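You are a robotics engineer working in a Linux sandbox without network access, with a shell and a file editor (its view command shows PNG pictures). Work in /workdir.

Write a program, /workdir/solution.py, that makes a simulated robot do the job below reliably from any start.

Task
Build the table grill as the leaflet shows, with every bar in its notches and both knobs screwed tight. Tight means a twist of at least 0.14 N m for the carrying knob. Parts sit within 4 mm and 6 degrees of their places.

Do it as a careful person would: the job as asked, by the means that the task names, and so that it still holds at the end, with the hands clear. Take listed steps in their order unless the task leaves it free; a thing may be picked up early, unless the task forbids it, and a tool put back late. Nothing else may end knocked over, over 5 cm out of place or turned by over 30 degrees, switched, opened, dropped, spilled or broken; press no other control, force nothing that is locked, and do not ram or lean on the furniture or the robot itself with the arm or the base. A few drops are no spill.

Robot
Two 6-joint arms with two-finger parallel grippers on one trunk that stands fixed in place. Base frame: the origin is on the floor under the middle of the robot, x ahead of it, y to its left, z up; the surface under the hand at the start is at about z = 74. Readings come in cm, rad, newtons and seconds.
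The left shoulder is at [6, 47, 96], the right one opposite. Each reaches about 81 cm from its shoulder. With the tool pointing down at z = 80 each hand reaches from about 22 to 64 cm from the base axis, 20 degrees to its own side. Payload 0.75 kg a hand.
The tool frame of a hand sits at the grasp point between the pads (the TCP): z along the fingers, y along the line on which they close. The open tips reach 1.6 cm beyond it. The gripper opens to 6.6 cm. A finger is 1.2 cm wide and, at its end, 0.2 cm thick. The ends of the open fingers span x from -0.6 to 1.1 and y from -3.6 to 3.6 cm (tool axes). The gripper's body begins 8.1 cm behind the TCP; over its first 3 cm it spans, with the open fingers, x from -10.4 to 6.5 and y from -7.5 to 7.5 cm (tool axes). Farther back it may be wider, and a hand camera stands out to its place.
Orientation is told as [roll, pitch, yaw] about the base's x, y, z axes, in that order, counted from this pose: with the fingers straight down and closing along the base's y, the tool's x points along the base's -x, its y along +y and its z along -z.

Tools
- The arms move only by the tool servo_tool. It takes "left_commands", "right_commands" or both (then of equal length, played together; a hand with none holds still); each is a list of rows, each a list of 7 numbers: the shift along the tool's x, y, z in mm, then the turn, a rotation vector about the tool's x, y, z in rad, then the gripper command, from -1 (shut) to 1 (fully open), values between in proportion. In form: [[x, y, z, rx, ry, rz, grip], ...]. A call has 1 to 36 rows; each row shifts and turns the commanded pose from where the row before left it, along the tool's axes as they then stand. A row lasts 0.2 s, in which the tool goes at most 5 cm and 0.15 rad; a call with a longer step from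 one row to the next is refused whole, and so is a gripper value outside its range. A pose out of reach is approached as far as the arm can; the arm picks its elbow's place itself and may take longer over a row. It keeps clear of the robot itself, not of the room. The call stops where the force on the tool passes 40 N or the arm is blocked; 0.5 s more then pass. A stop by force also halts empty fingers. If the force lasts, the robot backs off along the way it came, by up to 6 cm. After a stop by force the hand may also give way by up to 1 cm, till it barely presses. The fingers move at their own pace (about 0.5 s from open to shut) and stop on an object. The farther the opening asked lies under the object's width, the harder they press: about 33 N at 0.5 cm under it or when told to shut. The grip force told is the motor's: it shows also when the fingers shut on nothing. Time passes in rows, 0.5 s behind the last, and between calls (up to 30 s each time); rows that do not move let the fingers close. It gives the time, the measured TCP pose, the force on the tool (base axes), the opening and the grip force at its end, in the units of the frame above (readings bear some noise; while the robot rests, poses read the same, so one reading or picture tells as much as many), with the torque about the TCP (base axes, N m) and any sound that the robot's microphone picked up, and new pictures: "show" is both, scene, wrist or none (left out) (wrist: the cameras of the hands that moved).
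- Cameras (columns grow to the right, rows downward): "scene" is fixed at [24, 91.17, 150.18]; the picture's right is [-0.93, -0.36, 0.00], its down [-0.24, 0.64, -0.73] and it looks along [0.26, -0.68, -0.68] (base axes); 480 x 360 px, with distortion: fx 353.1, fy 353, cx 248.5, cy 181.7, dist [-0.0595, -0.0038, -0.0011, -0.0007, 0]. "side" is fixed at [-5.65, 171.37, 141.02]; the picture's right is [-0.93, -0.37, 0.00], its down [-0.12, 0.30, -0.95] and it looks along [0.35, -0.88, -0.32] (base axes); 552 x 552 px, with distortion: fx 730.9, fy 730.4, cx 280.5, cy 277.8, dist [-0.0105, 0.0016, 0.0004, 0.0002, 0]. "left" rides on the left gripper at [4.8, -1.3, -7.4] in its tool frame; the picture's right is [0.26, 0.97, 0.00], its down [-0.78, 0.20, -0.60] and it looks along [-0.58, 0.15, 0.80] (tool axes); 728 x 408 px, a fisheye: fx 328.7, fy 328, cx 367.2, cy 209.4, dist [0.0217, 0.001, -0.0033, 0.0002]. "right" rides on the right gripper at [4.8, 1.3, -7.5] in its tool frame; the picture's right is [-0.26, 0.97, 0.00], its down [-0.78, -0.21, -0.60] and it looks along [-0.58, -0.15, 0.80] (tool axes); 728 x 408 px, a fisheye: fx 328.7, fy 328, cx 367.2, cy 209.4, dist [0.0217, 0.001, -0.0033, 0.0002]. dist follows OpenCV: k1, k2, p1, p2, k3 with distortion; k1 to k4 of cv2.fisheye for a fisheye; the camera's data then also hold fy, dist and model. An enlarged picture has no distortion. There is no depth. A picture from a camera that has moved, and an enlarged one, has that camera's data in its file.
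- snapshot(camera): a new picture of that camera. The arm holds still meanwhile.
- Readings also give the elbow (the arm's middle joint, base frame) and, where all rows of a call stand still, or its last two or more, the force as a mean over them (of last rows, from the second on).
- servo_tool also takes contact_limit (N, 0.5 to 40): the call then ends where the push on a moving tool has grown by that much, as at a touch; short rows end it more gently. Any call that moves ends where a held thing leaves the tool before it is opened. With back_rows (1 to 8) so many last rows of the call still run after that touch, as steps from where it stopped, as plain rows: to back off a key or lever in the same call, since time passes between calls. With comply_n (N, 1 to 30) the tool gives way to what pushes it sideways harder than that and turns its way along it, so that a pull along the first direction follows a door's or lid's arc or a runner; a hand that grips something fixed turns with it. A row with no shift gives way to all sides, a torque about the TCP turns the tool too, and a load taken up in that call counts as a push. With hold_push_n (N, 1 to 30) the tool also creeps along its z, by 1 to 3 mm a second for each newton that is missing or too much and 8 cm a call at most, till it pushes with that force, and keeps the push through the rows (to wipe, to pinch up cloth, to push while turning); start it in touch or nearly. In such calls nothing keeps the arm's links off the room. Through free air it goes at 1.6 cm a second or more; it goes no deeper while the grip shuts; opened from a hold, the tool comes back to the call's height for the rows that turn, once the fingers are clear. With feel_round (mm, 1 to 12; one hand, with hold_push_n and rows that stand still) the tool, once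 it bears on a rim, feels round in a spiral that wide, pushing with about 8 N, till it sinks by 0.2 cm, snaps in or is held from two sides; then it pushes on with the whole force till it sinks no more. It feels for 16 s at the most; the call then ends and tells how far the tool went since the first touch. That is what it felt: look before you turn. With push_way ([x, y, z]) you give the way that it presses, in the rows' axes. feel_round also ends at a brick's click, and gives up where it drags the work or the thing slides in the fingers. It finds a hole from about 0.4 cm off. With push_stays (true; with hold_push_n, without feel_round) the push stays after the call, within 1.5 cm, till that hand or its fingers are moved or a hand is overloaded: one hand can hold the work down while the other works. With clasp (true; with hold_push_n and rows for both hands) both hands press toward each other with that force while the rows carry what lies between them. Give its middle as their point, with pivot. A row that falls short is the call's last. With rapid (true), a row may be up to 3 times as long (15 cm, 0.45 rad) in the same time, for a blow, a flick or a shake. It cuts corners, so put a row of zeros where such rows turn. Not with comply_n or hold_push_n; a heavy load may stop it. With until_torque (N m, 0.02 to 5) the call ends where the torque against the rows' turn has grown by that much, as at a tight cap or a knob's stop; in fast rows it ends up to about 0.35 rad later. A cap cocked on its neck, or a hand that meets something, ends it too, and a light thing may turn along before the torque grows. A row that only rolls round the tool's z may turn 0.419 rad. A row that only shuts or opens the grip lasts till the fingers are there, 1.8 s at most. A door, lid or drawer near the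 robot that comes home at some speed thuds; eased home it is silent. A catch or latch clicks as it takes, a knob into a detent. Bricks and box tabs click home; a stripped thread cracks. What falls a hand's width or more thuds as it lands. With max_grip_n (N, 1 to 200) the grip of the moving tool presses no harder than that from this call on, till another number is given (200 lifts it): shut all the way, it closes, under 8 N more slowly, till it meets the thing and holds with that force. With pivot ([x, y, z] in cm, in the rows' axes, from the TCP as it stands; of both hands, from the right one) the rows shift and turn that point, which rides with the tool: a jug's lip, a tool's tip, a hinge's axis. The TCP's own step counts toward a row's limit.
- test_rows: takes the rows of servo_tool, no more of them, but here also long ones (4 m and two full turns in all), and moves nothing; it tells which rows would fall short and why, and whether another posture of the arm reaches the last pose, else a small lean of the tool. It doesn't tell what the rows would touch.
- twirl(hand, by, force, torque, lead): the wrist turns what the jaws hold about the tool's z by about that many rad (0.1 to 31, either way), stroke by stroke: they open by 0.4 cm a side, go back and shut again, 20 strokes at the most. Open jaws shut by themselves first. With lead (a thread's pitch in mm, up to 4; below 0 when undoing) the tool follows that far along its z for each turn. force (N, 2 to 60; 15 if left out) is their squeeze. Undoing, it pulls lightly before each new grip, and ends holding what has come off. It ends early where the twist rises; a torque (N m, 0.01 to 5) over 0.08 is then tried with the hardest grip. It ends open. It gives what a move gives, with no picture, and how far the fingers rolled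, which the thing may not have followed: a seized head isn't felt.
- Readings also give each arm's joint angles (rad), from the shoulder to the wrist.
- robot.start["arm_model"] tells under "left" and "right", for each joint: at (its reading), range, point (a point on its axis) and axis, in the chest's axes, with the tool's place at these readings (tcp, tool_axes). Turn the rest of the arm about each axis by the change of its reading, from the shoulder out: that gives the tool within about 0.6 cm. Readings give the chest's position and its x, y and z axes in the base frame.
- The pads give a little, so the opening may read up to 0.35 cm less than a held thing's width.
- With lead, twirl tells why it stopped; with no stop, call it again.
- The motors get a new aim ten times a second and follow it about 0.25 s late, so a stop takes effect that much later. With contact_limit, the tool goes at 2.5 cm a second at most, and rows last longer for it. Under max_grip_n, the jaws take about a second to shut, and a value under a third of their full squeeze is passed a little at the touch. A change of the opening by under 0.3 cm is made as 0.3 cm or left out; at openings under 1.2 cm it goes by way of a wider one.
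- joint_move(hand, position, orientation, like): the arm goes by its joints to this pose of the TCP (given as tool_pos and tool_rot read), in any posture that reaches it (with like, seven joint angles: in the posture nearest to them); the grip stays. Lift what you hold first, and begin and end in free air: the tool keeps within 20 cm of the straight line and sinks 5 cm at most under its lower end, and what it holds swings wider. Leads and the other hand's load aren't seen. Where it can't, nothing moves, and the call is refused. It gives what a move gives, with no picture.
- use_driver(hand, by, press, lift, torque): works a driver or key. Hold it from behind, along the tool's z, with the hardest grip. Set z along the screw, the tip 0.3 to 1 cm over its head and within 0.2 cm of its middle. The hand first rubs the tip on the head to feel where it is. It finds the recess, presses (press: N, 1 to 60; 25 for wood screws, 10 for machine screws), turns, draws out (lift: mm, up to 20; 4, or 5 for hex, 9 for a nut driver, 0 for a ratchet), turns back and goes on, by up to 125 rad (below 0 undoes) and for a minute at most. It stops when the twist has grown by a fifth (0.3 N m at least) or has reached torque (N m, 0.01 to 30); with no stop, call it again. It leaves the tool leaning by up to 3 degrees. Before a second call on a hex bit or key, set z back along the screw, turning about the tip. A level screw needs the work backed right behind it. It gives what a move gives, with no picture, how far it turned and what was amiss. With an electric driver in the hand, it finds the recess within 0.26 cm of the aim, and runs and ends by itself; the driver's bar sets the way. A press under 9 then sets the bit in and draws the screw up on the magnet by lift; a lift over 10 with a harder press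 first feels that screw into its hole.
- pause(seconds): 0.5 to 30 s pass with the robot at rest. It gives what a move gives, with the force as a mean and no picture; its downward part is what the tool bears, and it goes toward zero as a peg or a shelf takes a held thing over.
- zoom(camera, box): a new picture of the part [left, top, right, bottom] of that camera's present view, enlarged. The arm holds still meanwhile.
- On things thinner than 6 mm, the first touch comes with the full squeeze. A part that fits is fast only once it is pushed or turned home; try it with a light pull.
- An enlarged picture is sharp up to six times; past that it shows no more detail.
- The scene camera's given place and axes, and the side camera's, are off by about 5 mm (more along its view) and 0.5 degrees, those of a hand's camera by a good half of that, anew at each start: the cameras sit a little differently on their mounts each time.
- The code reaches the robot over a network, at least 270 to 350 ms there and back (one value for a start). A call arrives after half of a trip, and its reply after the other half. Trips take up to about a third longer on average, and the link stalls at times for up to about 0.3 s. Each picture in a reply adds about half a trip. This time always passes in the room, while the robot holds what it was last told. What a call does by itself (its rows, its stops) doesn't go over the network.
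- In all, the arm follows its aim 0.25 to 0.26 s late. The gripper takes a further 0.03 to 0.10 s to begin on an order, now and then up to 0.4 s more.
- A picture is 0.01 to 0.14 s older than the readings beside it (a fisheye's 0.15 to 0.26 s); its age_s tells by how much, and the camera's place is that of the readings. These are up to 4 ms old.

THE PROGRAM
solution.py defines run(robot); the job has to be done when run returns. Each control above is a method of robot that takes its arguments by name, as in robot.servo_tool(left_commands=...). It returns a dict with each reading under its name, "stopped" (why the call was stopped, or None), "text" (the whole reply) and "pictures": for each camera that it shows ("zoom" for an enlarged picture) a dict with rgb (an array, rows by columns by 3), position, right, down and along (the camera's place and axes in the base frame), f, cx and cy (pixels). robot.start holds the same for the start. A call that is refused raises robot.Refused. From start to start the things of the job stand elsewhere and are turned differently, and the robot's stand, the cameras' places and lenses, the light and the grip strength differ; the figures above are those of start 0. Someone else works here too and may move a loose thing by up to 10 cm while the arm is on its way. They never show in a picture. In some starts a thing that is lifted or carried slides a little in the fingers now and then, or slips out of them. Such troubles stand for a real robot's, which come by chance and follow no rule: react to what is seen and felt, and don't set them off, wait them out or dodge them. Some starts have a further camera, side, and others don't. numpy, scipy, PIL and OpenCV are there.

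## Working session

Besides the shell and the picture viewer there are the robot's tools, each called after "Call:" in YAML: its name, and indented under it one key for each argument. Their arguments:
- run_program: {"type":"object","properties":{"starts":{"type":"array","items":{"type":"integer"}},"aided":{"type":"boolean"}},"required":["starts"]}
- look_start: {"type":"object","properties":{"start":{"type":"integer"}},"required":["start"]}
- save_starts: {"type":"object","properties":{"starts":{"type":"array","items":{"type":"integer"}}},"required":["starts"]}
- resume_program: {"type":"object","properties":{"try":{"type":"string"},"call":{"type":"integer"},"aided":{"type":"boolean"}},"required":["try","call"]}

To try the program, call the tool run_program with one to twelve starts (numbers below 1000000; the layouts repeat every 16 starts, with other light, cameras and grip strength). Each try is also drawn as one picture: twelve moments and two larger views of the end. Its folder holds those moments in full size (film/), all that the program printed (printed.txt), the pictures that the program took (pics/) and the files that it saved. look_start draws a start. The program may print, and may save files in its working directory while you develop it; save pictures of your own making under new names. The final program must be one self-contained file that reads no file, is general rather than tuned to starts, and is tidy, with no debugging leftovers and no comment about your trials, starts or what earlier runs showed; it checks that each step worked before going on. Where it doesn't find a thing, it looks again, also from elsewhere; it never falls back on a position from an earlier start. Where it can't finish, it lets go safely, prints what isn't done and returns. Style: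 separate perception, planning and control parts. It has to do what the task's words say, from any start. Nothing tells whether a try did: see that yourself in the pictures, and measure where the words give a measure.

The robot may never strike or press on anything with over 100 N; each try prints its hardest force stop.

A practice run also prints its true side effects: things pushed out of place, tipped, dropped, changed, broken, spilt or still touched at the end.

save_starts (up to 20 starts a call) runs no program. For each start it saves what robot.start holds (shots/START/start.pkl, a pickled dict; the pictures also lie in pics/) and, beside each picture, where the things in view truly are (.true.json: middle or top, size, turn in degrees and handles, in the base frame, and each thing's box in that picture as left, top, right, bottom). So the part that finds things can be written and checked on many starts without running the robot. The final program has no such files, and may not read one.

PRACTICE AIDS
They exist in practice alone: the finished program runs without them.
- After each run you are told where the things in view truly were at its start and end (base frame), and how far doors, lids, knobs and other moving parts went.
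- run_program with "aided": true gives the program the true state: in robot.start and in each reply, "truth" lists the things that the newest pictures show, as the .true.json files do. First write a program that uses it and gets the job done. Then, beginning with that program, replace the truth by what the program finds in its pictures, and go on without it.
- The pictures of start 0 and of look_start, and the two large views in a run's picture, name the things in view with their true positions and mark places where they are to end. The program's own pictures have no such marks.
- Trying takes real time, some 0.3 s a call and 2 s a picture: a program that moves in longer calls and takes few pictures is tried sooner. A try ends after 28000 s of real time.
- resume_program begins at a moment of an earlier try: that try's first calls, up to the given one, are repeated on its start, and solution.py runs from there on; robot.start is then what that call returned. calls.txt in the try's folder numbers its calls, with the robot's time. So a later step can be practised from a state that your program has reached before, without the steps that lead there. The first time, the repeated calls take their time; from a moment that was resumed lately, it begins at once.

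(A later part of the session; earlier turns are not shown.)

```bash
cd /workdir/dev; cat src/10_geometry.py src/20_models.py
```

```text
"""Builds the table grill with two arms and their hand cameras.

Perception finds the parts by their colours and then measures them by fitting the edges of
their models to the pictures.  Planning chooses where the firebox is to stand, the grips, the
viewpoints and the ways.  Control moves the soft arms against their friction.  The job, at the
end of the file, works through the leaflet and checks each step.

Lengths are in cm and angles in rad; a pose is a 4 x 4 matrix in the base frame.
"""
import itertools
import math
from dataclasses import dataclass, field, replace
from functools import lru_cache

import cv2
import numpy as np
from numpy.linalg import inv
from scipy import ndimage
from scipy.optimize import linear_sum_assignment
from scipy.spatial.distance import cdist
from scipy.spatial.transform import Rotation

TABLE = 74.0
UP = np.array([0.0, 0.0, 1.0])
UPRIGHT = np.eye(4)


class Trouble(Exception):
    """A step did not go as planned; the text says how."""


# ======================================================================================
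# Geometry
# ======================================================================================

def unit(v):
    v = np.asarray(v, float)
    return v / (np.linalg.norm(v, axis=-1, keepdims=True) + 1e-12)


def rot(v):
    return cv2.Rodrigues(np.asarray(v, float))[0]


def rotvec(R):
    return Rotation.from_matrix(R).as_rotvec()


def about(axis, angle):
    """The rotation about coordinate axis 0, 1 or 2."""
    c, s = math.cos(angle), math.sin(angle)
    if axis == 2:
        return np.array([[c, -s, 0], [s, c, 0], [0, 0, 1.0]])
    if axis == 1:
        return np.array([[c, 0, s], [0, 1.0, 0], [-s, 0, c]])
    return np.array([[1.0, 0, 0], [0, c, -s], [0, s, c]])


def pose(R=None, p=(0, 0, 0)):
    T = np.eye(4)
    T[:3, 3] = p
    if R is not None:
        T[:3, :3] = R
    return T


def upright(x, y, yaw=0.0, z=TABLE):
    return pose(about(2, yaw), (x, y, z))


def yaw_of(T):
    return math.atan2(T[1, 0], T[0, 0])


def wrap(angle):
    return (angle + np.pi) % (2 * np.pi) - np.pi


def shifted(T, d):
    T = np.array(T)
    T[..., :3, 3] += d
    return T


def apply(T, X):
    return np.asarray(X, float) @ T[:3, :3].T + T[:3, 3]


def twist(d):
    """The pose made of a shift d[:3] and a rotation vector d[3:]."""
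    return pose(rot(d[3:]), d[:3])


def untwist(T):
    return np.r_[T[:3, 3], rotvec(T[:3, :3])]


def adjoint(T):
    """Takes small twists from the frame T to the frame in which T is given."""
    R = T[:3, :3]
    return np.block([[R, np.cross(T[:3, 3], R.T).T], [np.zeros((3, 3)), R]])


def blend(A, B, t):
    return A @ twist(t * untwist(inv(A) @ B))


def pose_between(local, placed):
    """The pose on the table that takes two points of a thing to where they have got to."""
    (x0, y0, _), (x1, y1, _) = np.subtract(*local), np.subtract(*placed)
    R = about(2, math.atan2(y1, x1) - math.atan2(y0, x0))
    x, y, _ = np.mean(placed, 0) - R @ np.mean(local, 0)
    return pose(R, (x, y, TABLE))


def nearest_rotation(M):
    u, _, vt = np.linalg.svd(M)
    return u @ vt


class Solid:
    """A convex body between two matching polygons.

    Where the body is round, its facet edges show only on its silhouette: "mantle" marks the
    edges that join the polygons as such, "ends" those of the polygons themselves.
    """

    def __init__(self, a, b, smooth=None):
        self.a, self.b, self.smooth = np.asarray(a, float), np.asarray(b, float), smooth

    def moved(self, T):
        return Solid(apply(T, self.a), apply(T, self.b), self.smooth)

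    def edges(self):
        a, b = self.a, self.b
        on_ends = np.arange(3 * len(a)) < 2 * len(a)
        smooth = (on_ends & (self.smooth == "ends")) | (~on_ends & (self.smooth == "mantle"))
        return np.r_[a, b, a], np.r_[np.roll(a, -1, 0), np.roll(b, -1, 0), b], smooth

    def planes(self):
        a, b = self.a, self.b
        a1, b1 = np.roll(a, -1, 0), np.roll(b, -1, 0)
        n = unit(np.r_[np.cross(b1 - a, b - a1), [np.cross(a, a1).sum(0)], [np.cross(b, b1).sum(0)]])
        p = np.r_[(a + a1 + b + b1) / 4, [a.mean(0)], [b.mean(0)]]
        n *= np.sign(((p - (a.mean(0) + b.mean(0)) / 2) * n).sum(1))[:, None]
        return np.c_[n, -(n * p).sum(1)]


def prism(polygon, low, high, axis=2):
    polygon = np.asarray(polygon, float)
    return Solid(np.insert(polygon, axis, low, 1), np.insert(polygon, axis, high, 1))


def box(x0, x1, y0, y1, z0, z1):
    return prism([(x0, y0), (x1, y0), (x1, y1), (x0, y1)], z0, z1)


def cone(r0, r1, z0, z1, centre=(0, 0), n=20):
    angles = np.arange(n) * 2 * np.pi / n
    circle = np.c_[np.cos(angles), np.sin(angles)]
    return Solid(np.insert(centre + r0 * circle, 2, z0, 1), np.insert(centre + r1 * circle, 2, z1, 1), "mantle")


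def lathe(profile, centre=(0, 0), n=20):
    """The ring that a convex (radius, height) profile sweeps."""
    r, z = np.transpose(profile)
    cuts = [np.c_[centre[0] + r * np.cos(a), centre[1] + r * np.sin(a), z] for a in np.linspace(0, 2 * np.pi, n + 1)]
    return [Solid(a, b, "ends") for a, b in zip(cuts, cuts[1:])]


def socket(x, y, half_x, half_y, wall, z0, z1, lead, lead_depth):
    """Four walls round a rectangular opening with a chamfered lead-in."""
    def cut(centre, half, s):
        return [(centre + s * half, z0), (centre + s * (half + wall), z0), (centre + s * (half + wall), z1),
                (centre + s * (half + lead), z1), (centre + s * half, z1 - lead_depth)]
    return [solid for s in (-1, 1) for solid in (
        prism(cut(x, half_x, s), y - half_y - wall, y + half_y + wall, 1),
        prism(cut(y, half_y, s), x - half_x - wall, x + half_x + wall, 0))]


def mirrored(polygon):
    return [(-x, z) for x, z in polygon]


class Body:
    """A union of convex solids that points and rays can be tested against."""

    def __init__(self, solids):
        self.solids = solids
        planes = [solid.planes() for solid in solids]
        self.planes = np.concatenate(planes).astype("f4")
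        self.first = np.cumsum([0] + [len(p) for p in planes[:-1]])
        self.corners = np.concatenate([np.r_[solid.a, solid.b] for solid in solids])
        self.low, self.high = self.corners.min(0), self.corners.max(0)
        self.boxes = np.float32([[f(np.r_[solid.a, solid.b], 0) for solid in solids] for f in (np.min, np.max)])
        self.centre, self.radius = (self.low + self.high) / 2, np.linalg.norm(self.high - self.low) / 2

    def distance(self, X):
        """A lower bound of the points' distances, below zero inside."""
        X = X.astype("f4")
        heights = np.maximum.reduceat(X @ self.planes[:, :3].T + self.planes[:, 3], self.first, 1)
        beyond = sum(np.square(x[:, None] - np.clip(x[:, None], low, high)) for x, low, high in zip(X.T, *self.boxes.swapaxes(1, 2)))
        return np.where(heights > 0, np.maximum(heights, np.sqrt(beyond)), heights).min(1)

    def hides(self, eye, X, grow=0.0):
        """Which of the points this body, grown a little, hides from the eye."""
        rays = X - eye
        along = np.clip(rays @ (self.centre - eye) / (rays * rays).sum(1), 0, 1)
        hidden = np.linalg.norm(eye + along[:, None] * rays - self.centre, axis=1) < self.radius + 2 * grow
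        if hidden.any():
            start = (self.planes[:, :3] @ eye + self.planes[:, 3] - grow).astype("f4")
            slope = rays[hidden].astype("f4") @ self.planes[:, :3].T
            with np.errstate(divide="ignore", invalid="ignore"):
                t = -start / slope
            enter = np.maximum.reduceat(np.where(slope < 0, t, 0), self.first, 1)
            leave = np.minimum.reduceat(np.where(slope >= 0, t, 1), self.first, 1)
            hidden[hidden] = (np.maximum(enter, 0) < np.minimum(leave, 1)).any(1)
        return hidden


class Shape(Body):
    """A body with sample points along the edges of its surface."""

    def __init__(self, solids, step=0.4, wanted=None):
        super().__init__(solids)
        A, B, smooth = (np.concatenate(part) for part in zip(*(solid.edges() for solid in solids)))
        length = np.linalg.norm(B - A, axis=1)
        count = np.where(length > 0.15, np.maximum(1, np.round(length / step)), 0).astype(int)
        edge = np.repeat(np.arange(len(A)), count)
        X = A[edge] + np.concatenate([(np.arange(n) + 0.5) / n for n in count if n])[:, None] * (B - A)[edge]
        D = unit(B - A)[edge]
        # A small ring of probes round a sample tells a true edge from a seam between two solids.
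        u = unit(np.cross(D, [0.31, 0.53, 0.79]))
        ring = np.stack([np.cos(a) * u + np.sin(a) * np.cross(D, u) for a in np.arange(48) * np.pi / 24 + 0.013])
        inside = np.stack([self.distance(X + 0.01 * probe) < 0 for probe in ring])
        filled = inside.sum(0)
        keep = ((filled > 0) & (filled < 46) & (np.abs(filled - 24) > 2)) | (smooth[edge] & (filled < 30))
        keep &= np.isin(np.arange(len(X)), np.unique(np.c_[X, np.abs(D)].round(2), axis=0, return_index=True)[1])
        if wanted:
            keep &= wanted(X)
        self.points, self.directions, self.smooth = X[keep], D[keep], smooth[edge][keep]
        self.normals = unit(-(ring * inside[:, :, None]).sum(0))[keep]
        self.spacing = (length / np.maximum(count, 1))[edge][keep]

    def visible(self, eye):
        """The indices of the edge samples that show from the eye."""
        X = self.points + 0.004 * self.normals
        rays = unit(X - eye)
        across = np.linalg.norm(np.cross(rays, self.directions), axis=1)
        sharp = ~self.smooth | (np.abs((rays * self.normals).sum(1)) < 0.16 * across)
        index = np.flatnonzero(sharp & (across > 0.17))
        return index[~self.hides(eye, X[index])]


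# ======================================================================================
# Models of the things.  Each stands upright on its origin with its length along x; the
# firebox has its grease ring toward -y.
# ======================================================================================

def plate(polygons, thickness):
    return [prism(polygon, -thickness / 2, thickness / 2, 1) for polygon in polygons]


def firebox_solids():
    solids = [box(-11.4, 11.4, -7, 7, 2.0, 2.4), cone(2.07, 2.07, 2.0, 2.4, (0, -9.1))]
    solids += socket(0, 0, 11.1, 6.7, 0.3, 2.4, 4.2, 0.08, 0.13)
    solids += socket(0, 8.14, 10.05, 0.18, 0.3, 2.0, 4.6, 0.14, 0.24)
    solids += lathe([(1.67, 2.4), (2.07, 2.4), (2.07, 3.4), (1.82, 3.4), (1.67, 3.25)], (0, -9.1))
    for x in (-7.2, 0, 7.2):
        solids += socket(x, 0, 2.67, 5.57, 0.315, 2.4, 3.0, 0.15, 0.22)
    for s in (-1, 1):
        solids += socket(s * 12.05, 0, 0.25, 6.55, 0.3, 2.0, 5.0, 0.15, 0.25)
        solids += [box(s * 6.2, s * 6.8, *rest) for rest in (
            (-7.78, -7.0, 2.0, 6.6), (-10.18, -6.82, 6.6, 7.18), (-10.18, -9.68, 7.18, 8.18), (-7.32, -6.82, 7.18, 8.18))]
        solids += [box(s * 9.7, s * 11.1, t * 5.4, t * 6.8, 0, 2.0) for t in (-1, 1)]
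    return solids


def brick_solids():
    return [box(-5.5, 5.5, -2.6, 2.6, 0, 2.6)]


def cup_solids():
    return [cone(1.48, 1.6, 0, 0.12), cone(1.6, 1.6, 0.12, 0.45)] + lathe([(1.32, 0.45), (1.6, 0.45), (1.6, 3.2), (1.32, 3.2)])


def gutter_solids():
    floor = [box(*sides, 0, 0.12) for s in (-1, 1) for sides in ((s * 0.6, s * 10, -1.1, 1.1), (-1, 1, s * 0.6, s * 1.1))]
    drain = lathe([(0.4, 0), (0.9, 0), (0.9, 0.12), (0.4, 0.12)], n=12)
    return floor + drain + socket(0, 0, 9.85, 0.95, 0.15, 0.12, 1.7, 0.001, 0.01)


def frame_solids():
    ear = [(5.06, 6.5), (6.5, 6.5), (6.5, 7.5), (5.18, 7.5), (5.06, 7.3)]
    return plate([[(-6.5, 0.3), (-6.2, 0), (6.2, 0), (6.5, 0.3), (6.5, 6.5), (-6.5, 6.5)], ear, mirrored(ear),
                  [(-4.54, 6.5), (4.54, 6.5), (4.54, 7.3), (4.42, 7.5), (-4.42, 7.5), (-4.54, 7.3)],
                  [(-2.6, 7.5), (2.6, 7.5), (0.9, 9.2), (-0.9, 9.2)]], 0.4) + [
        cone(0.7, 0.7, 9.1, 9.6), cone(0.29, 0.29, 9.6, 10.8)]


def bearer_solids():
    foot = [(12.44, 0), (13.1, 0), (13.1, 0.8), (12.31, 0.8), (12.31, 0.15)]
    end = [(9, 1.6), (13.1, 1.6), (13.1, 2.4), (9.8, 2.4)]
    teeth = [[(x - 1.8, 1.6), (x + 1.8, 1.6), (x + 1, 2.4), (x - 1, 2.4)] for x in (-7.2, -3.6, 0, 3.6, 7.2)]
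    return plate([[(-13.1, 0.8), (13.1, 0.8), (13.1, 1.6), (-13.1, 1.6)], foot, mirrored(foot), end, mirrored(end),
                  [(-11.66, 0), (11.66, 0), (11.79, 0.15), (11.79, 0.8), (-11.79, 0.8), (-11.79, 0.15)]] + teeth, 0.4)


def bar_solids():
    slope = [(0, 0.3), (0.9, 1.2), (0.69, 1.29), (0, 0.6)]
    lip = [(0.9, 1.2), (0.9, 1.9), (0.69, 1.9), (0.69, 1.29)]
    leg = [(0, 0), (0.7, 0), (0.7, 1.05), (0, 0.35)]
    return ([prism(p, -7.5, 7.5, 0) for p in (slope, mirrored(slope), lip, mirrored(lip))]
            + [prism(p, s * 5.2, s * 5.67, 0) for p in (leg, mirrored(leg)) for s in (-1, 1)])


def back_plate_solids():
    half = [(9.7, 0), (10, 0.3), (10, 8.84), (8.34, 10.5)]
    return plate([half + mirrored(half)[::-1]], 0.26)


def knob_solids():
    return [cone(1.1, 1.1, 0, 1.33), cone(1.1, 1.5, 1.33, 1.8), cone(1.5, 1.5, 1.8, 3.2), cone(1.5, 1.1, 3.2, 3.6)]


def rack_solids():
    """The wooden rack; its plates stand across it, along x."""
    walls = [2.1, 0.3, -0.3, -4.0, -4.6, -8.35, -8.85, -12.35, -12.85, -16.4, -16.8, -18.75]
    return [box(-4.5, 4.5, -19.4, 2.1, 0, 0.5)] + [box(-2.8, 2.8, a, b, 0.5, 2.37) for a, b in zip(walls[::2], walls[1::2])]


def leaflet_solids():
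    """The leaflet on its stand; it faces -y."""
    return [prism([(-0.4, 0), (15.4, 26.2), (18, 0)], -21, 21, 0)]


MODELS = {"firebox": firebox_solids, "brick": brick_solids, "cup": cup_solids, "gutter": gutter_solids,
          "frame": frame_solids, "bearer": bearer_solids, "bar": bar_solids, "back plate": back_plate_solids,
          "knob": knob_solids, "rack": rack_solids, "leaflet": leaflet_solids}


@lru_cache(None)
def shape_of(kind):
    return Shape(MODELS[kind](), {"firebox": 0.6, "leaflet": 1.0}.get(kind, 0.3))


@lru_cache(None)
def frame_top():
    return Shape(frame_solids(), 0.15, lambda X: X[:, 2] > 7.6)


# The foot of a frame's stud, and how high above it a knob rests before it is turned.
STUD, THREAD = np.array([0.0, 0.0, 9.6]), 0.62
PLATES, ROUND = ("frame", "bearer", "back plate"), ("cup", "knob")
RACK_SLOTS = [(kind, upright(0, y, z=1.0)) for kind, y in (
    ("frame", 0), ("frame", -4.3), ("bearer", -8.6), ("bearer", -12.6), ("back plate", -16.6))]

# How a part may lie when it has fallen.
FALLEN = {kind: [pose(about(0, angle), (0, 0, height)) for angle, height in ways] for kind, ways in {
    "brick": [(np.pi / 2, 2.6)], "cup": [(np.pi / 2, 1.6)], "gutter": [(np.pi / 2, 1.1), (np.pi, 1.7)],
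    "frame": [(1.52, 0.2)], "bearer": [(np.pi / 2, 0.2)], "bar": [(1.4, 0.69), (np.pi, 1.9)],
    "back plate": [(np.pi / 2, 0.13)], "knob": [(1.35, 1.07)]}.items()}

# The leaflet's steps in their order: the kind of part and its seats in the firebox's frame.
STEPS = [
    ("brick", [upright(x, 0, np.pi / 2, 2.4) for x in (-7.2, 0, 7.2)]),
    ("cup", [upright(0, -9.1, 0, 2.4)]),
    ("gutter", [upright(0, -8.5, 0, 7.2)]),
    ("frame", [upright(x, 0, np.pi / 2, 2.4) for x in (-12.05, 12.05)]),
    ("bearer", [upright(0, y, 0, 8.1) for y in (4.8, -4.8)]),
    ("bar", [upright(x, 0, np.pi / 2, 9.4) for x in (-9, -5.4, -1.8, 1.8, 5.4, 9)]),
    ("back plate", [upright(0, 8.14, 0, 2.4)]),
    ("knob", [upright(x, 0, 0, 12.0) for x in (-12.05, 12.05)]),
]


@dataclass(eq=False)
class Thing:
    """Something on the table; the firebox or the rack may be its carrier, and it may be in a seat."""
    kind: str
    T: np.ndarray
    carrier: "Thing" = None
    seat: np.ndarray = None
    tight: bool = False

    @property
    def shape(self):
        return shape_of(self.kind)

    @property
    def middle(self):
        return apply(self.T, self.shape.centre)


# ======================================================================================
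# Model of the robot.  An arm's joints are waist, shoulder, elbow, forearm roll, wrist bend
# and wrist roll.
# ======================================================================================

SHOULDERS = {"left": np.array([6.0, 47.0, 96.0]), "right": np.array([6.0, -47.0, 96.0])}
UPPER_ARM, FOREARM, HAND = np.array([6.0, 0.0, 30.0]), 30.0, 20.0
JOINT_LOW = np.array([-2.6, -1.5, 0.52, -2.0, 0.2, -2.85])
JOINT_HIGH = np.array([2.6, 1.21, 2.9, 2.0, 2.1, 2.85])
FINGERS_DOWN = np.diag([-1.0, 1.0, -1.0])
WIDE_OPEN = 6.6
FINGERTIP = np.array([0.4, 0.0, 1.55])
STAND = Body([box(-30, 18.5, -75, 75, 0, 83.5), box(-30, 2, -14, 14, 0, 170)]
             + [cone(11, 11, 83, 102, shoulder[:2], 8) for shoulder in SHOULDERS.values()])


def joint_frames(side, q):
    """The points and axes of the six joints, and the pose of the tool."""
    waist = about(2, q[0])
    fore = waist @ about(1, q[1] + q[2])
    rolled = fore @ about(2, q[3])
    R = rolled @ about(1, q[4]) @ about(2, q[5])
    shoulder = SHOULDERS[side]
    elbow = shoulder + waist @ about(1, q[1]) @ UPPER_ARM
    wrist = elbow + FOREARM * fore[:, 2]
    return (np.array([shoulder, shoulder, elbow, elbow, wrist, wrist]),
            np.array([UP, waist[:, 1], waist[:, 1], fore[:, 2], rolled[:, 1], R[:, 2]]),
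            pose(R, wrist + HAND * R[:, 2]))


def tool_pose(side, q):
    return joint_frames(side, q)[2]


def joints_for(side, T):
    """The elbow-up joint angles for tool poses, or for the nearest ones where they lie too far."""
    x, y, z = np.moveaxis(T[..., :3, 3] - HAND * T[..., :3, 2] - SHOULDERS[side], -1, 0)
    upper, crank = math.hypot(UPPER_ARM[0], UPPER_ARM[2]), math.atan2(UPPER_ARM[0], UPPER_ARM[2])
    bend = np.arccos(np.clip((x * x + y * y + z * z - upper ** 2 - FOREARM ** 2) / (2 * upper * FOREARM), -1, 1))
    waist = np.arctan2(y, x)
    lean = np.arctan2(np.hypot(x, y), z) - np.arctan2(FOREARM * np.sin(bend), upper + FOREARM * np.cos(bend))
    cos, sin, pitch = np.cos(waist)[..., None], np.sin(waist)[..., None], (lean + bend)[..., None]
    outward, sideways = cos * T[..., 0, :3] + sin * T[..., 1, :3], cos * T[..., 1, :3] - sin * T[..., 0, :3]
    across = np.cos(pitch) * outward - np.sin(pitch) * T[..., 2, :3]
    along = np.sin(pitch) * outward + np.cos(pitch) * T[..., 2, :3]
    return np.stack([waist, lean - crank, bend + crank, np.arctan2(sideways[..., 2], across[..., 2]),
                     np.arccos(np.clip(along[..., 2], -1, 1)), np.arctan2(along[..., 1], -along[..., 0])], -1)


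def joint_room(q):
    """How far postures keep from the nearest joint limit."""
    return np.minimum(q - JOINT_LOW, JOINT_HIGH - q).min(-1)


def gravity_torques(side, q):
    """The arm's own weight at its joints, in N m."""
    points, axes, T = joint_frames(side, q)
    weights = [(8.0, 1, (points[1] + 2 * points[2]) / 3), (7.0, 3, 0.4 * points[2] + 0.6 * points[4]),
               (8.0, 5, apply(T, (0.0, 0.0, -12.0)))]
    torques = np.zeros(6)
    for weight, last, at in weights:
        lever = (at - points)[:last + 1] / 100
        torques[:last + 1] += weight * (lever[:, 0] * axes[:last + 1, 1] - lever[:, 1] * axes[:last + 1, 0])
    return torques


def finger_solids(gap, whole=True):
    """Both fingers in the tool's frame: their tapering ends and, if whole, their roots."""
    def slab(outline, s, inner, outer):
        return Solid(*[[(x, s * (gap / 2 + 0.1 * (1.55 - z) + depth(z)), z) for x, z in outline] for depth in (inner, outer)])
    solids = []
    for s in (-1, 1):
        solids.append(slab([(-0.11, 1.55), (0.9, 1.55), (1.78, -3), (-1.74, -3)], s, lambda z: 0, lambda z: 0.67 - 0.33 * z))
        if whole:
            solids += [slab(outline, s, lambda z: 0, lambda z: 1.9) for outline in (
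                [(1.78, -3), (2.3, -5.5), (-2.8, -5.5), (-1.74, -3)],
                [(2.1, -4.3), (3.0, -5.1), (3.2, -5.9), (2.6, -6.9), (2.6, -8.5), (-2.2, -8.5), (-3.0, -5.9)])]
        else:
            solids.append(slab([(0.29, -0.25), (0.83, -3), (-0.7, -3)], s, lambda z: -0.012, lambda z: 0.05))
    return solids


@lru_cache(None)
def fingers(gap):
    return Body(finger_solids(gap))


@lru_cache(None)
def hand_balls(gap):
    """Balls (x, y, z, radius) that cover the hand, fine at the fingertips."""
    balls = [(0, y, -10.6, 2.5) for y in (-5, -2.5, 0, 2.5, 5)] + [(0, 0, z, 4.0) for z in (-13.5, -17, -21)]
    balls += [(x, y, -8.9, 0.9) for x in (-0.9, 0.9) for y in (-6.5, -5.2, -3.9, 3.9, 5.2, 6.5)] + [(-5.5, 0, -12.5, 2.5)]
    balls += [(5.2, y, -8.6, 1.5) for y in (-1.3, 1.3)] + [(-9.4, y, -12.4, 2.6) for y in (-1.0, 1.0)]
    for s in (-1, 1):
        for z in (1.45, 1.1, 0.7, 0.2, -0.4, -1.1, -1.9, -2.8, -4.0, -5.5, -7.2):
            radius = min(0.33 - 0.165 * z, 1.22 + 0.05 * z)
            low, high = max(0.45 + 0.36 * (z - 2.5), -3.0) - 0.2 + radius, min(1.2 - 0.19 * z + 0.8 * (z < -5), 3.2) - radius
            for x in np.linspace(low, high, max(2, round((high - low) / max(radius, 0.3)))):
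                balls.append((x, s * (gap / 2 + 0.1 * (1.55 - z) + radius), z, radius))
    return np.array(balls)


def arm_balls(side, q, gap):
    """Balls that cover the forearm and the hand."""
    points, _, T = joint_frames(side, q)
    hand = hand_balls(round(gap, 1))
    forearm = points[2] + np.linspace(0, 0.85, 6)[:, None] * (points[4] - points[2])
    return np.r_[np.c_[forearm, np.full(6, 4.0)], np.c_[apply(T, hand[:, :3]), hand[:, 3]]]
```

```bash
cd /workdir/dev; cat src/30_measure.py src/45_gauge.py
```

```text
# ======================================================================================
# Perception: pictures, and measuring a pose by fitting a model's edges to them
# ======================================================================================

class View:
    """A picture from a hand camera, with its lens, its pose T and what stands in its way."""

    def __init__(self, picture, side, read, gap, balls):
        self.rgb = picture["rgb"]
        self.side, self.read, self.gap, self.balls = side, read, round(gap, 1), balls
        self.size = np.array(self.rgb.shape[1::-1])
        self.lens = picture.get("dist") if picture.get("model") == "fisheye" else None
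        self.focal = np.array([picture["f"], picture.get("fy", picture["f"])])
        self.centre = np.array([picture["cx"], picture["cy"]]) + (0.0 if self.lens is None else 0.5)
        self.T = self.mount = np.eye(4)
        self.tone = cv2.GaussianBlur(8 * np.sqrt(self.rgb.astype("f4") + 4), (0, 0), 0.8)
        rng = np.random.default_rng(0)
        spots = rng.uniform(0.2 * self.size, 0.8 * self.size, (400, 2))
        self.noise = max(0.08, float(np.median(self.profiles(spots, unit(rng.normal(size=(400, 2))), 3, 3.0))))

    @property
    def eye(self):
        return self.T[:3, 3]

    def distortion(self, angle):
        return 1 + sum(k * angle ** (2 * i + 2) for i, k in enumerate(self.lens))

    def pixels(self, X):
        C = (X - self.eye) @ self.T[:3, :3]
        if self.lens is None:
            return C[..., :2] / np.maximum(C[..., 2:], 1e-3) * self.focal + self.centre
        radius = np.hypot(C[..., 0], C[..., 1]) + 1e-9
        angle = np.minimum(np.arctan2(radius, C[..., 2]), 1.5)
        return C[..., :2] * (angle * self.distortion(angle) / radius)[..., None] * self.focal + self.centre

    def rays(self, pixels):
        xy = (pixels - self.centre) / self.focal
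        if self.lens is not None:
            radius = np.linalg.norm(xy, axis=1) + 1e-9
            angle = np.minimum(radius / self.distortion(radius / self.distortion(radius)), 1.5)
            xy = xy * (np.tan(angle) / radius)[:, None]
        return unit(np.c_[xy, np.ones(len(xy))]) @ self.T[:3, :3].T

    def frames(self, pixels, margin=4):
        inside = ((pixels > margin) & (pixels < self.size - 1 - margin)).all(-1)
        return inside if self.lens is None else inside & (np.linalg.norm(pixels - self.centre, axis=-1) < 345)

    def shows(self, X, others=()):
        """Which points lie in the picture and behind neither the robot nor one of the other things."""
        shown = self.frames(self.pixels(X))
        shown[shown] = in_sight(X[shown], self.T @ inv(self.mount), self.mount, self.gap, self.balls, others)
        return shown

    def profiles(self, pixels, normals, reach, length):
        """The strength of an edge across each pixel's normal, at the offsets -reach to reach."""
        tangents = np.c_[-normals[:, 1], normals[:, 0]] * np.reshape(length, (-1, 1))
        across = np.arange(-reach - 1, reach + 2)[None, :, None] * normals[:, None]
        total = 0
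        for along in (-1, -0.5, 0, 0.5, 1):
            at = ((pixels + along * tangents)[:, None] + across).astype("f4")
            total = total + cv2.remap(self.tone, at, None, cv2.INTER_LINEAR, borderMode=cv2.BORDER_REPLICATE)
        slope = (total[:, 2:] - total[:, :-2]) / 10
        grey = slope.mean(2)
        return np.sqrt(grey ** 2 + ((slope - grey[..., None]) ** 2).sum(2))


def in_sight(X, tool, mount, gap, balls, others):
    """Which points a hand's camera sees past its own fingers, the other arm's balls and the other things."""
    eye = (tool @ mount)[:3, 3]
    seen = np.ones(len(X), bool)
    bodies = [(fingers(gap), tool, 0.1)] if gap >= 0 else []
    for body, T, grow in bodies + [(thing.shape, thing.T, 0.04) for thing in others]:
        back = inv(T)
        seen[seen] = ~body.hides(apply(back, eye), apply(back, X[seen]), grow)
    if len(balls):
        rays, centres = X[seen] - eye, balls[:, :3] - eye
        square, dots = (rays * rays).sum(1)[:, None], rays @ centres.T
        along = np.clip(dots / square, 0, 1)
        seen[seen] = ((centres * centres).sum(1) - 2 * along * dots + along ** 2 * square > (balls[:, 3] + 0.1) ** 2).all(1)
    return seen


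class Outline:
    """The edge samples of a shape that show in one view, and how they move with the shape."""

    def __init__(self, view, shape, T, others, most=700):
        index = shape.visible(apply(inv(T), view.eye))
        index = index[view.shows(apply(T, shape.points[index]), others)]
        if len(index) > most:
            index = np.random.default_rng(0).choice(index, most, replace=False)
        self.view, self.points = view, shape.points[index]
        self.steps = shape.directions[index] * shape.spacing[index, None]
        self.put(T)

    def __len__(self):
        return len(self.points)

    def put(self, T):
        X = apply(T, self.points)
        self.pixels = self.view.pixels(X)
        tangents = (self.view.pixels(X + 0.02 * self.steps @ T[:3, :3].T) - self.pixels) / 0.02
        self.length = np.linalg.norm(tangents, axis=1)
        self.normals = unit(np.c_[tangents[:, 1], -tangents[:, 0]])
        shift = np.stack([((self.view.pixels(X + 0.01 * axis) - self.pixels) * self.normals).sum(1) / 0.01
                          for axis in T[:3, :3].T], 1)
        self.jacobian = np.c_[shift, np.cross(self.points, shift)]
        self.weight = np.minimum(1, self.length / 4)

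    def profiles(self, reach):
        return self.view.profiles(self.pixels, self.normals, reach, np.clip(self.length / 2, 1, 5))

    def nearest_edges(self, spread):
        """For each sample the offset in pixels of the best edge near by, and its weight."""
        reach = int(3 * spread) + 2
        strength = self.profiles(reach)
        before, here, after = strength[:, :-2], strength[:, 1:-1], strength[:, 2:]
        offset = np.arange(1 - reach, reach) + np.clip(
            0.5 * (before - after) / np.minimum(before - 2 * here + after, -1e-6), -0.5, 0.5)
        clear = np.maximum(here / self.view.noise - 2, 0)
        clear /= clear + 3
        score = np.where((here >= before) & (here > after), clear * np.exp(-0.5 * (offset / spread) ** 2), 0)
        best = np.arange(len(score)), score.argmax(1)
        return offset[best], np.where(score[best] > 1e-3, clear[best], 0) * self.weight


@dataclass
class Fit:
    """A measured pose, the share of the model's edges found there, and the covariance of its twist."""
    T: np.ndarray
    share: float = 0.0
    count: int = 0
    covariance: np.ndarray = field(default_factory=lambda: np.eye(6))

    def error_at(self, points):
        """The largest standard error among these points of the model."""
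        slopes = [np.c_[np.eye(3), np.cross(np.eye(3), point).T] for point in points]
        return max(math.sqrt(np.trace(J @ self.covariance @ J.T)) for J in slopes)


def freedom(shift, turn, frame=None):
    """How a pose may be off: a column for each standard error, given in a frame of the model."""
    spread = np.diag(np.r_[np.broadcast_to(shift, 3), np.broadcast_to(turn, 3)])
    return spread if frame is None else adjoint(frame) @ spread


def search_edges(outlines, T0, free, rng):
    """Anneals toward the pose whose outline lies on the most edges; returns it in standard errors."""
    z, width = np.zeros(free.shape[1]), 1.0
    while True:
        for outline in outlines:
            outline.put(T0 @ twist(free @ z))
        tables, blurs = [], []
        for outline in outlines:
            J = outline.jacobian @ free
            spread = width * math.sqrt((J * J).sum(1).mean())
            blur = max(0.8, spread / 4)
            reach = int(min(90, 3 * spread + 6 * blur))
            strength = outline.profiles(reach)
            strength = cv2.GaussianBlur(strength / (strength + 1.0 + 3 * outline.view.noise), (0, 1), blur)
            strength -= 0.7 * cv2.GaussianBlur(strength, (0, 1), 6 * blur)
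            some = rng.permutation(len(J))[:300]
            tables.append((J[some].astype("f4"), (strength * outline.weight[:, None])[some] * len(J) / len(some), reach))
            blurs.append(blur)
        mean, covariance = np.zeros(len(z)), np.eye(len(z)) * width ** 2
        for _ in range(3):
            trials = rng.multivariate_normal(mean, covariance, 900)
            score = -0.002 * sum(map(len, outlines)) * ((z + trials) ** 2).sum(1)
            for J, strength, reach in tables:
                column = np.clip(np.rint(trials.astype("f4") @ J.T).astype(int) + reach, 0, 2 * reach)
                score += strength[np.arange(len(J)), column].sum(1)
            best = trials[np.argsort(-score)[:30]]
            mean, covariance = best.mean(0), 1.5 * np.cov(best.T) + 1e-4 * width ** 2 * np.eye(len(z))
        z, width = z + mean, width * 0.45
        if max(blurs) < 1.3:
            return z


def fit(shape, T0, free, views, others=(), tries=2):
    """Measures a shape's pose near T0.  With no tries it only settles on the nearest edges."""
    def outlines_at(T):
        return [outline for outline in (Outline(view, shape, T, others) for view in views) if len(outline) > 5]

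    best, first, rng = Fit(T0), outlines_at(T0), np.random.default_rng(0)
    for attempt in range(tries + 1 if first else 0):
        z = search_edges(first, T0, free, rng) if attempt else np.zeros(free.shape[1])
        outlines = outlines_at(T0 @ twist(free @ z)) if attempt else first
        if not outlines:
            continue
        for spread in (3.0, 2.0, 1.4, 1.0, 1.0):
            for outline in outlines:
                outline.put(T0 @ twist(free @ z))
            offset, weight = (np.concatenate(part) for part in zip(*(o.nearest_edges(spread) for o in outlines)))
            J, step = np.concatenate([outline.jacobian for outline in outlines]) @ free, np.zeros(len(z))
            for scale in (1.0, 0.7, 0.5, 0.5):
                robust = weight / (1 + ((offset - J @ step) / (scale * spread)) ** 2) ** 2 / spread ** 2
                information = J.T @ (J * robust[:, None]) + np.eye(len(z))
                step = np.linalg.solve(information, J.T @ (robust * offset) - z)
            z = z + step
        expected = np.concatenate([outline.weight for outline in outlines])
        share = np.minimum(2 * weight, expected) @ np.exp(-0.5 * (offset / 0.8) ** 2) / expected.sum()
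        if share > best.share:
            best = Fit(T0 @ twist(free @ z), share, len(offset), free @ inv(information) @ free.T)
    return best


# ======================================================================================
# Perception: where the arms and their cameras truly are
# ======================================================================================

class Calibration:
    """The errors of one arm: joint offsets, sag under its own weight, and the camera's mount."""
    SPREAD = np.r_[0.02, 0.008, 0.01, 0.03, 0.035, 0.05, [0.0015, 0.003, 0.008, 0.008], [0.04] * 3, [0.003] * 3]

    def __init__(self, side, mount):
        self.side, self.measured_mount, self.errors = side, mount, np.zeros(len(self.SPREAD))

    @property
    def mount(self):
        return self.measured_mount @ twist(self.errors[10:])

    def offsets(self, q):
        return self.errors[:6] + np.r_[0, self.errors[6:10], 0] * gravity_torques(self.side, q)

    def camera(self, read):
        return tool_pose(self.side, read + self.offsets(read)) @ self.mount

    def place(self, view):
        view.T, view.mount = self.camera(view.read), self.mount
        return view

    def measure_mount(self, views):
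        """Finds the camera's place on the hand from the fingers in its pictures."""
        found = []
        for view in views:
            ends = Shape(finger_solids(view.gap, whole=False), 0.12, lambda X: X[:, 2] > (-2.6 + 2.0 * (X[:, 0] > 1.2)))
            gap, balls, view.gap, view.balls = view.gap, view.balls, -1, ()
            seen = fit(ends, view.T @ inv(self.mount), freedom(0.3, 0.005, self.mount), [view])
            view.gap, view.balls = gap, balls
            found.append((seen.share, untwist(inv(self.mount) @ inv(seen.T) @ view.T)))
        top = max(share for share, _ in found)
        if top > 0.4:
            self.measured_mount = self.mount @ twist(np.median([d for share, d in found if share > 0.8 * top], axis=0))


def calibrate(calibrations, sightings):
    """Fits both arms' errors to sightings (view, fit) of the resting firebox; returns its pose."""
    relative = [inv(view.T) @ seen.T for view, seen in sightings]
    floors = [freedom(0.04, 0.0015, inv(T)) for T in relative]
    weights = [inv(np.linalg.cholesky(2 * seen.covariance + floor @ floor.T))
               for (_, seen), floor in zip(sightings, floors)]
    start = sightings[0][1].T
    spread = np.r_[Calibration.SPREAD, Calibration.SPREAD, 10, 10, 1]

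    def misfits(z):
        errors = z * spread
        calibrations["left"].errors, calibrations["right"].errors = np.split(errors[:-3], 2)
        T = upright(start[0, 3] + errors[-3], start[1, 3] + errors[-2], yaw_of(start) + errors[-1])
        return T, np.array([W @ untwist(inv(T) @ calibrations[view.side].camera(view.read) @ Z)
                            for (view, _), Z, W in zip(sightings, relative, weights)])

    z = np.zeros(len(spread))
    for scale in (1000, 30, 8, 5):
        misfit = misfits(z)[1]
        J = np.stack([(misfits(z + 1e-4 * step)[1] - misfit).ravel() / 1e-4 for step in np.eye(len(z))], 1)
        robust = np.repeat(1 / (1 + (misfit ** 2).sum(1) / scale ** 2), 6)
        z = z - np.linalg.solve(J.T @ (J * robust[:, None]) + np.eye(len(z)), J.T @ (robust * misfit.ravel()) + z)
    return misfits(z)[0]


# ======================================================================================
# Perception: the firebox, and a part against the grill
# ======================================================================================

def sight_firebox(view, poses, slack):
    """The firebox in a view that is not yet calibrated, near one of the poses and either way round."""
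    guesses = [T @ upright(0, 0, flip, 0) for T in poses for flip in (0, np.pi)]
    return max((fit(shape_of("firebox"), T, np.c_[freedom([slack, slack, 0.4], [0.02, 0.02, 0.05 * slack]),
                                                  freedom(0.15, 0.015, inv(T) @ view.T)], [view]) for T in guesses),
               key=lambda seen: seen.share)


def agreeing(sightings):
    """The sightings of the firebox that agree with most others on which side is its front."""
    fronts = np.array([seen.T[:3, 1] * seen.share for _, seen in sightings])
    lead = fronts[(fronts @ fronts.sum(0)).argmax()]
    return [sighting for sighting, front in zip(sightings, fronts) if front @ lead > 0]


def hold_freedom(hold, slack=1.0):
    """A held part lies between the pads, but may have slid along them and swung."""
    return freedom([0.25 * slack, 0.1, 0.25 * slack], [0.02, 0.04 * slack, 0.015], inv(hold) @ pose(None, FINGERTIP))


def misplacement(part, T):
    """How far a part is from a pose: at its middle, in height at its worst corner, and in angle."""
    D = inv(T) @ part.T
    if part.kind in ROUND or D[0, 0] < 0:
        D = D @ upright(0, 0, -yaw_of(D) if part.kind in ROUND else np.pi, 0)
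    corners, centre = part.shape.corners, part.shape.centre
    return (np.linalg.norm(apply(D, centre) - centre), np.abs((apply(D, corners) - corners)[:, 2]).max(),
            np.linalg.norm(rotvec(D[:3, :3])))


def seated(part, T, slack=1.0):
    """Whether a part is in a seat; a knob may be anywhere on its thread."""
    if part.kind == "knob":
        T = shifted(T, np.clip(part.T[2, 3] - T[2, 3], 0, THREAD) * UP)
    middle, height, angle = misplacement(part, T)
    return middle < 0.28 * slack and height < 0.3 * slack and angle < 0.1 * slack


class Gauge:
    """Measures against the grill as built so far, so that the errors of the arms cancel."""

    def __init__(self, bench):
        self.bench, self.built, self.grill = bench, [], shape_of("firebox")

    def anchor(self, view, part, slack=0.2):
        """The firebox as one view shows it; the part only stands in the way."""
        firebox = self.bench.firebox
        built = [(thing, id(thing.seat)) for thing in self.bench.but(part) if thing.seat is not None]
        if built != self.built:
            self.built, self.grill = built, Shape(firebox.shape.solids + [
                solid.moved(inv(firebox.T) @ thing.T) for thing, _ in built for solid in thing.shape.solids], 0.6)
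        T = laid_down(firebox.T, UPRIGHT)
        free = np.c_[freedom([slack, slack, 0.1], [0.003, 0.003, slack / 20]), freedom(0.05, 0.004, inv(T) @ view.T)]
        return fit(self.grill, T, free, [view], self.bench.but(firebox, *[thing for thing, _ in built]))

    def displaced(self, views):
        """The seated parts that these views show out of their seats, or not at all."""
        firebox, found = self.bench.firebox, []
        for view in views:
            view.T = firebox.T @ inv(self.anchor(view, None, 0.4).T) @ view.T
        for part in [thing for thing in self.bench.things if thing.seat is not None]:
            seen = fit(part.shape, part.T, freedom(0.2, 0.03, pose(None, part.shape.centre)), views, self.bench.but(part))
            if seen.count > 100 and (seen.share < 0.3 or not seated(Thing(part.kind, seen.T), firebox.T @ part.seat, 1.3)):
                found.append(part)
        return found

    def measure(self, part, free, near, far):
        """Fits a part in the far camera's view and then in the near one's, both set right by the grill."""
        anchors = [self.anchor(view, part) for view in (near, far)]
        if anchors[0].share > 0.3:
            self.bench.move(self.bench.firebox, anchors[0].T)
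        far.T = self.bench.firebox.T @ inv(anchors[1].T) @ far.T
        best, floor = Fit(part.T), freedom(0.04, 0.003, pose(None, part.shape.centre))
        for view, anchor in zip((far, near), anchors[::-1]):
            seen = fit(part.shape, best.T, free, [view], self.bench.but(part))
            if anchor.share > 0.3 and seen.share > 0.35 and seen.count > 15:
                best, free = seen, np.linalg.cholesky(9 * seen.covariance + floor @ floor.T)
        return best

    def stud(self, knob, views):
        """Where the stud under a knob stands in views that have been set right; its frame has some play."""
        frame = min(self.bench.all("frame"), key=lambda frame: np.linalg.norm(frame.middle - knob.middle))
        seen = fit(frame_top(), frame.T, freedom([0.08, 0.12, 0.05], 0.003, pose(None, STUD)), views, self.bench.but(frame))
        return apply(seen.T if seen.share > 0.35 else frame.T, STUD)
```

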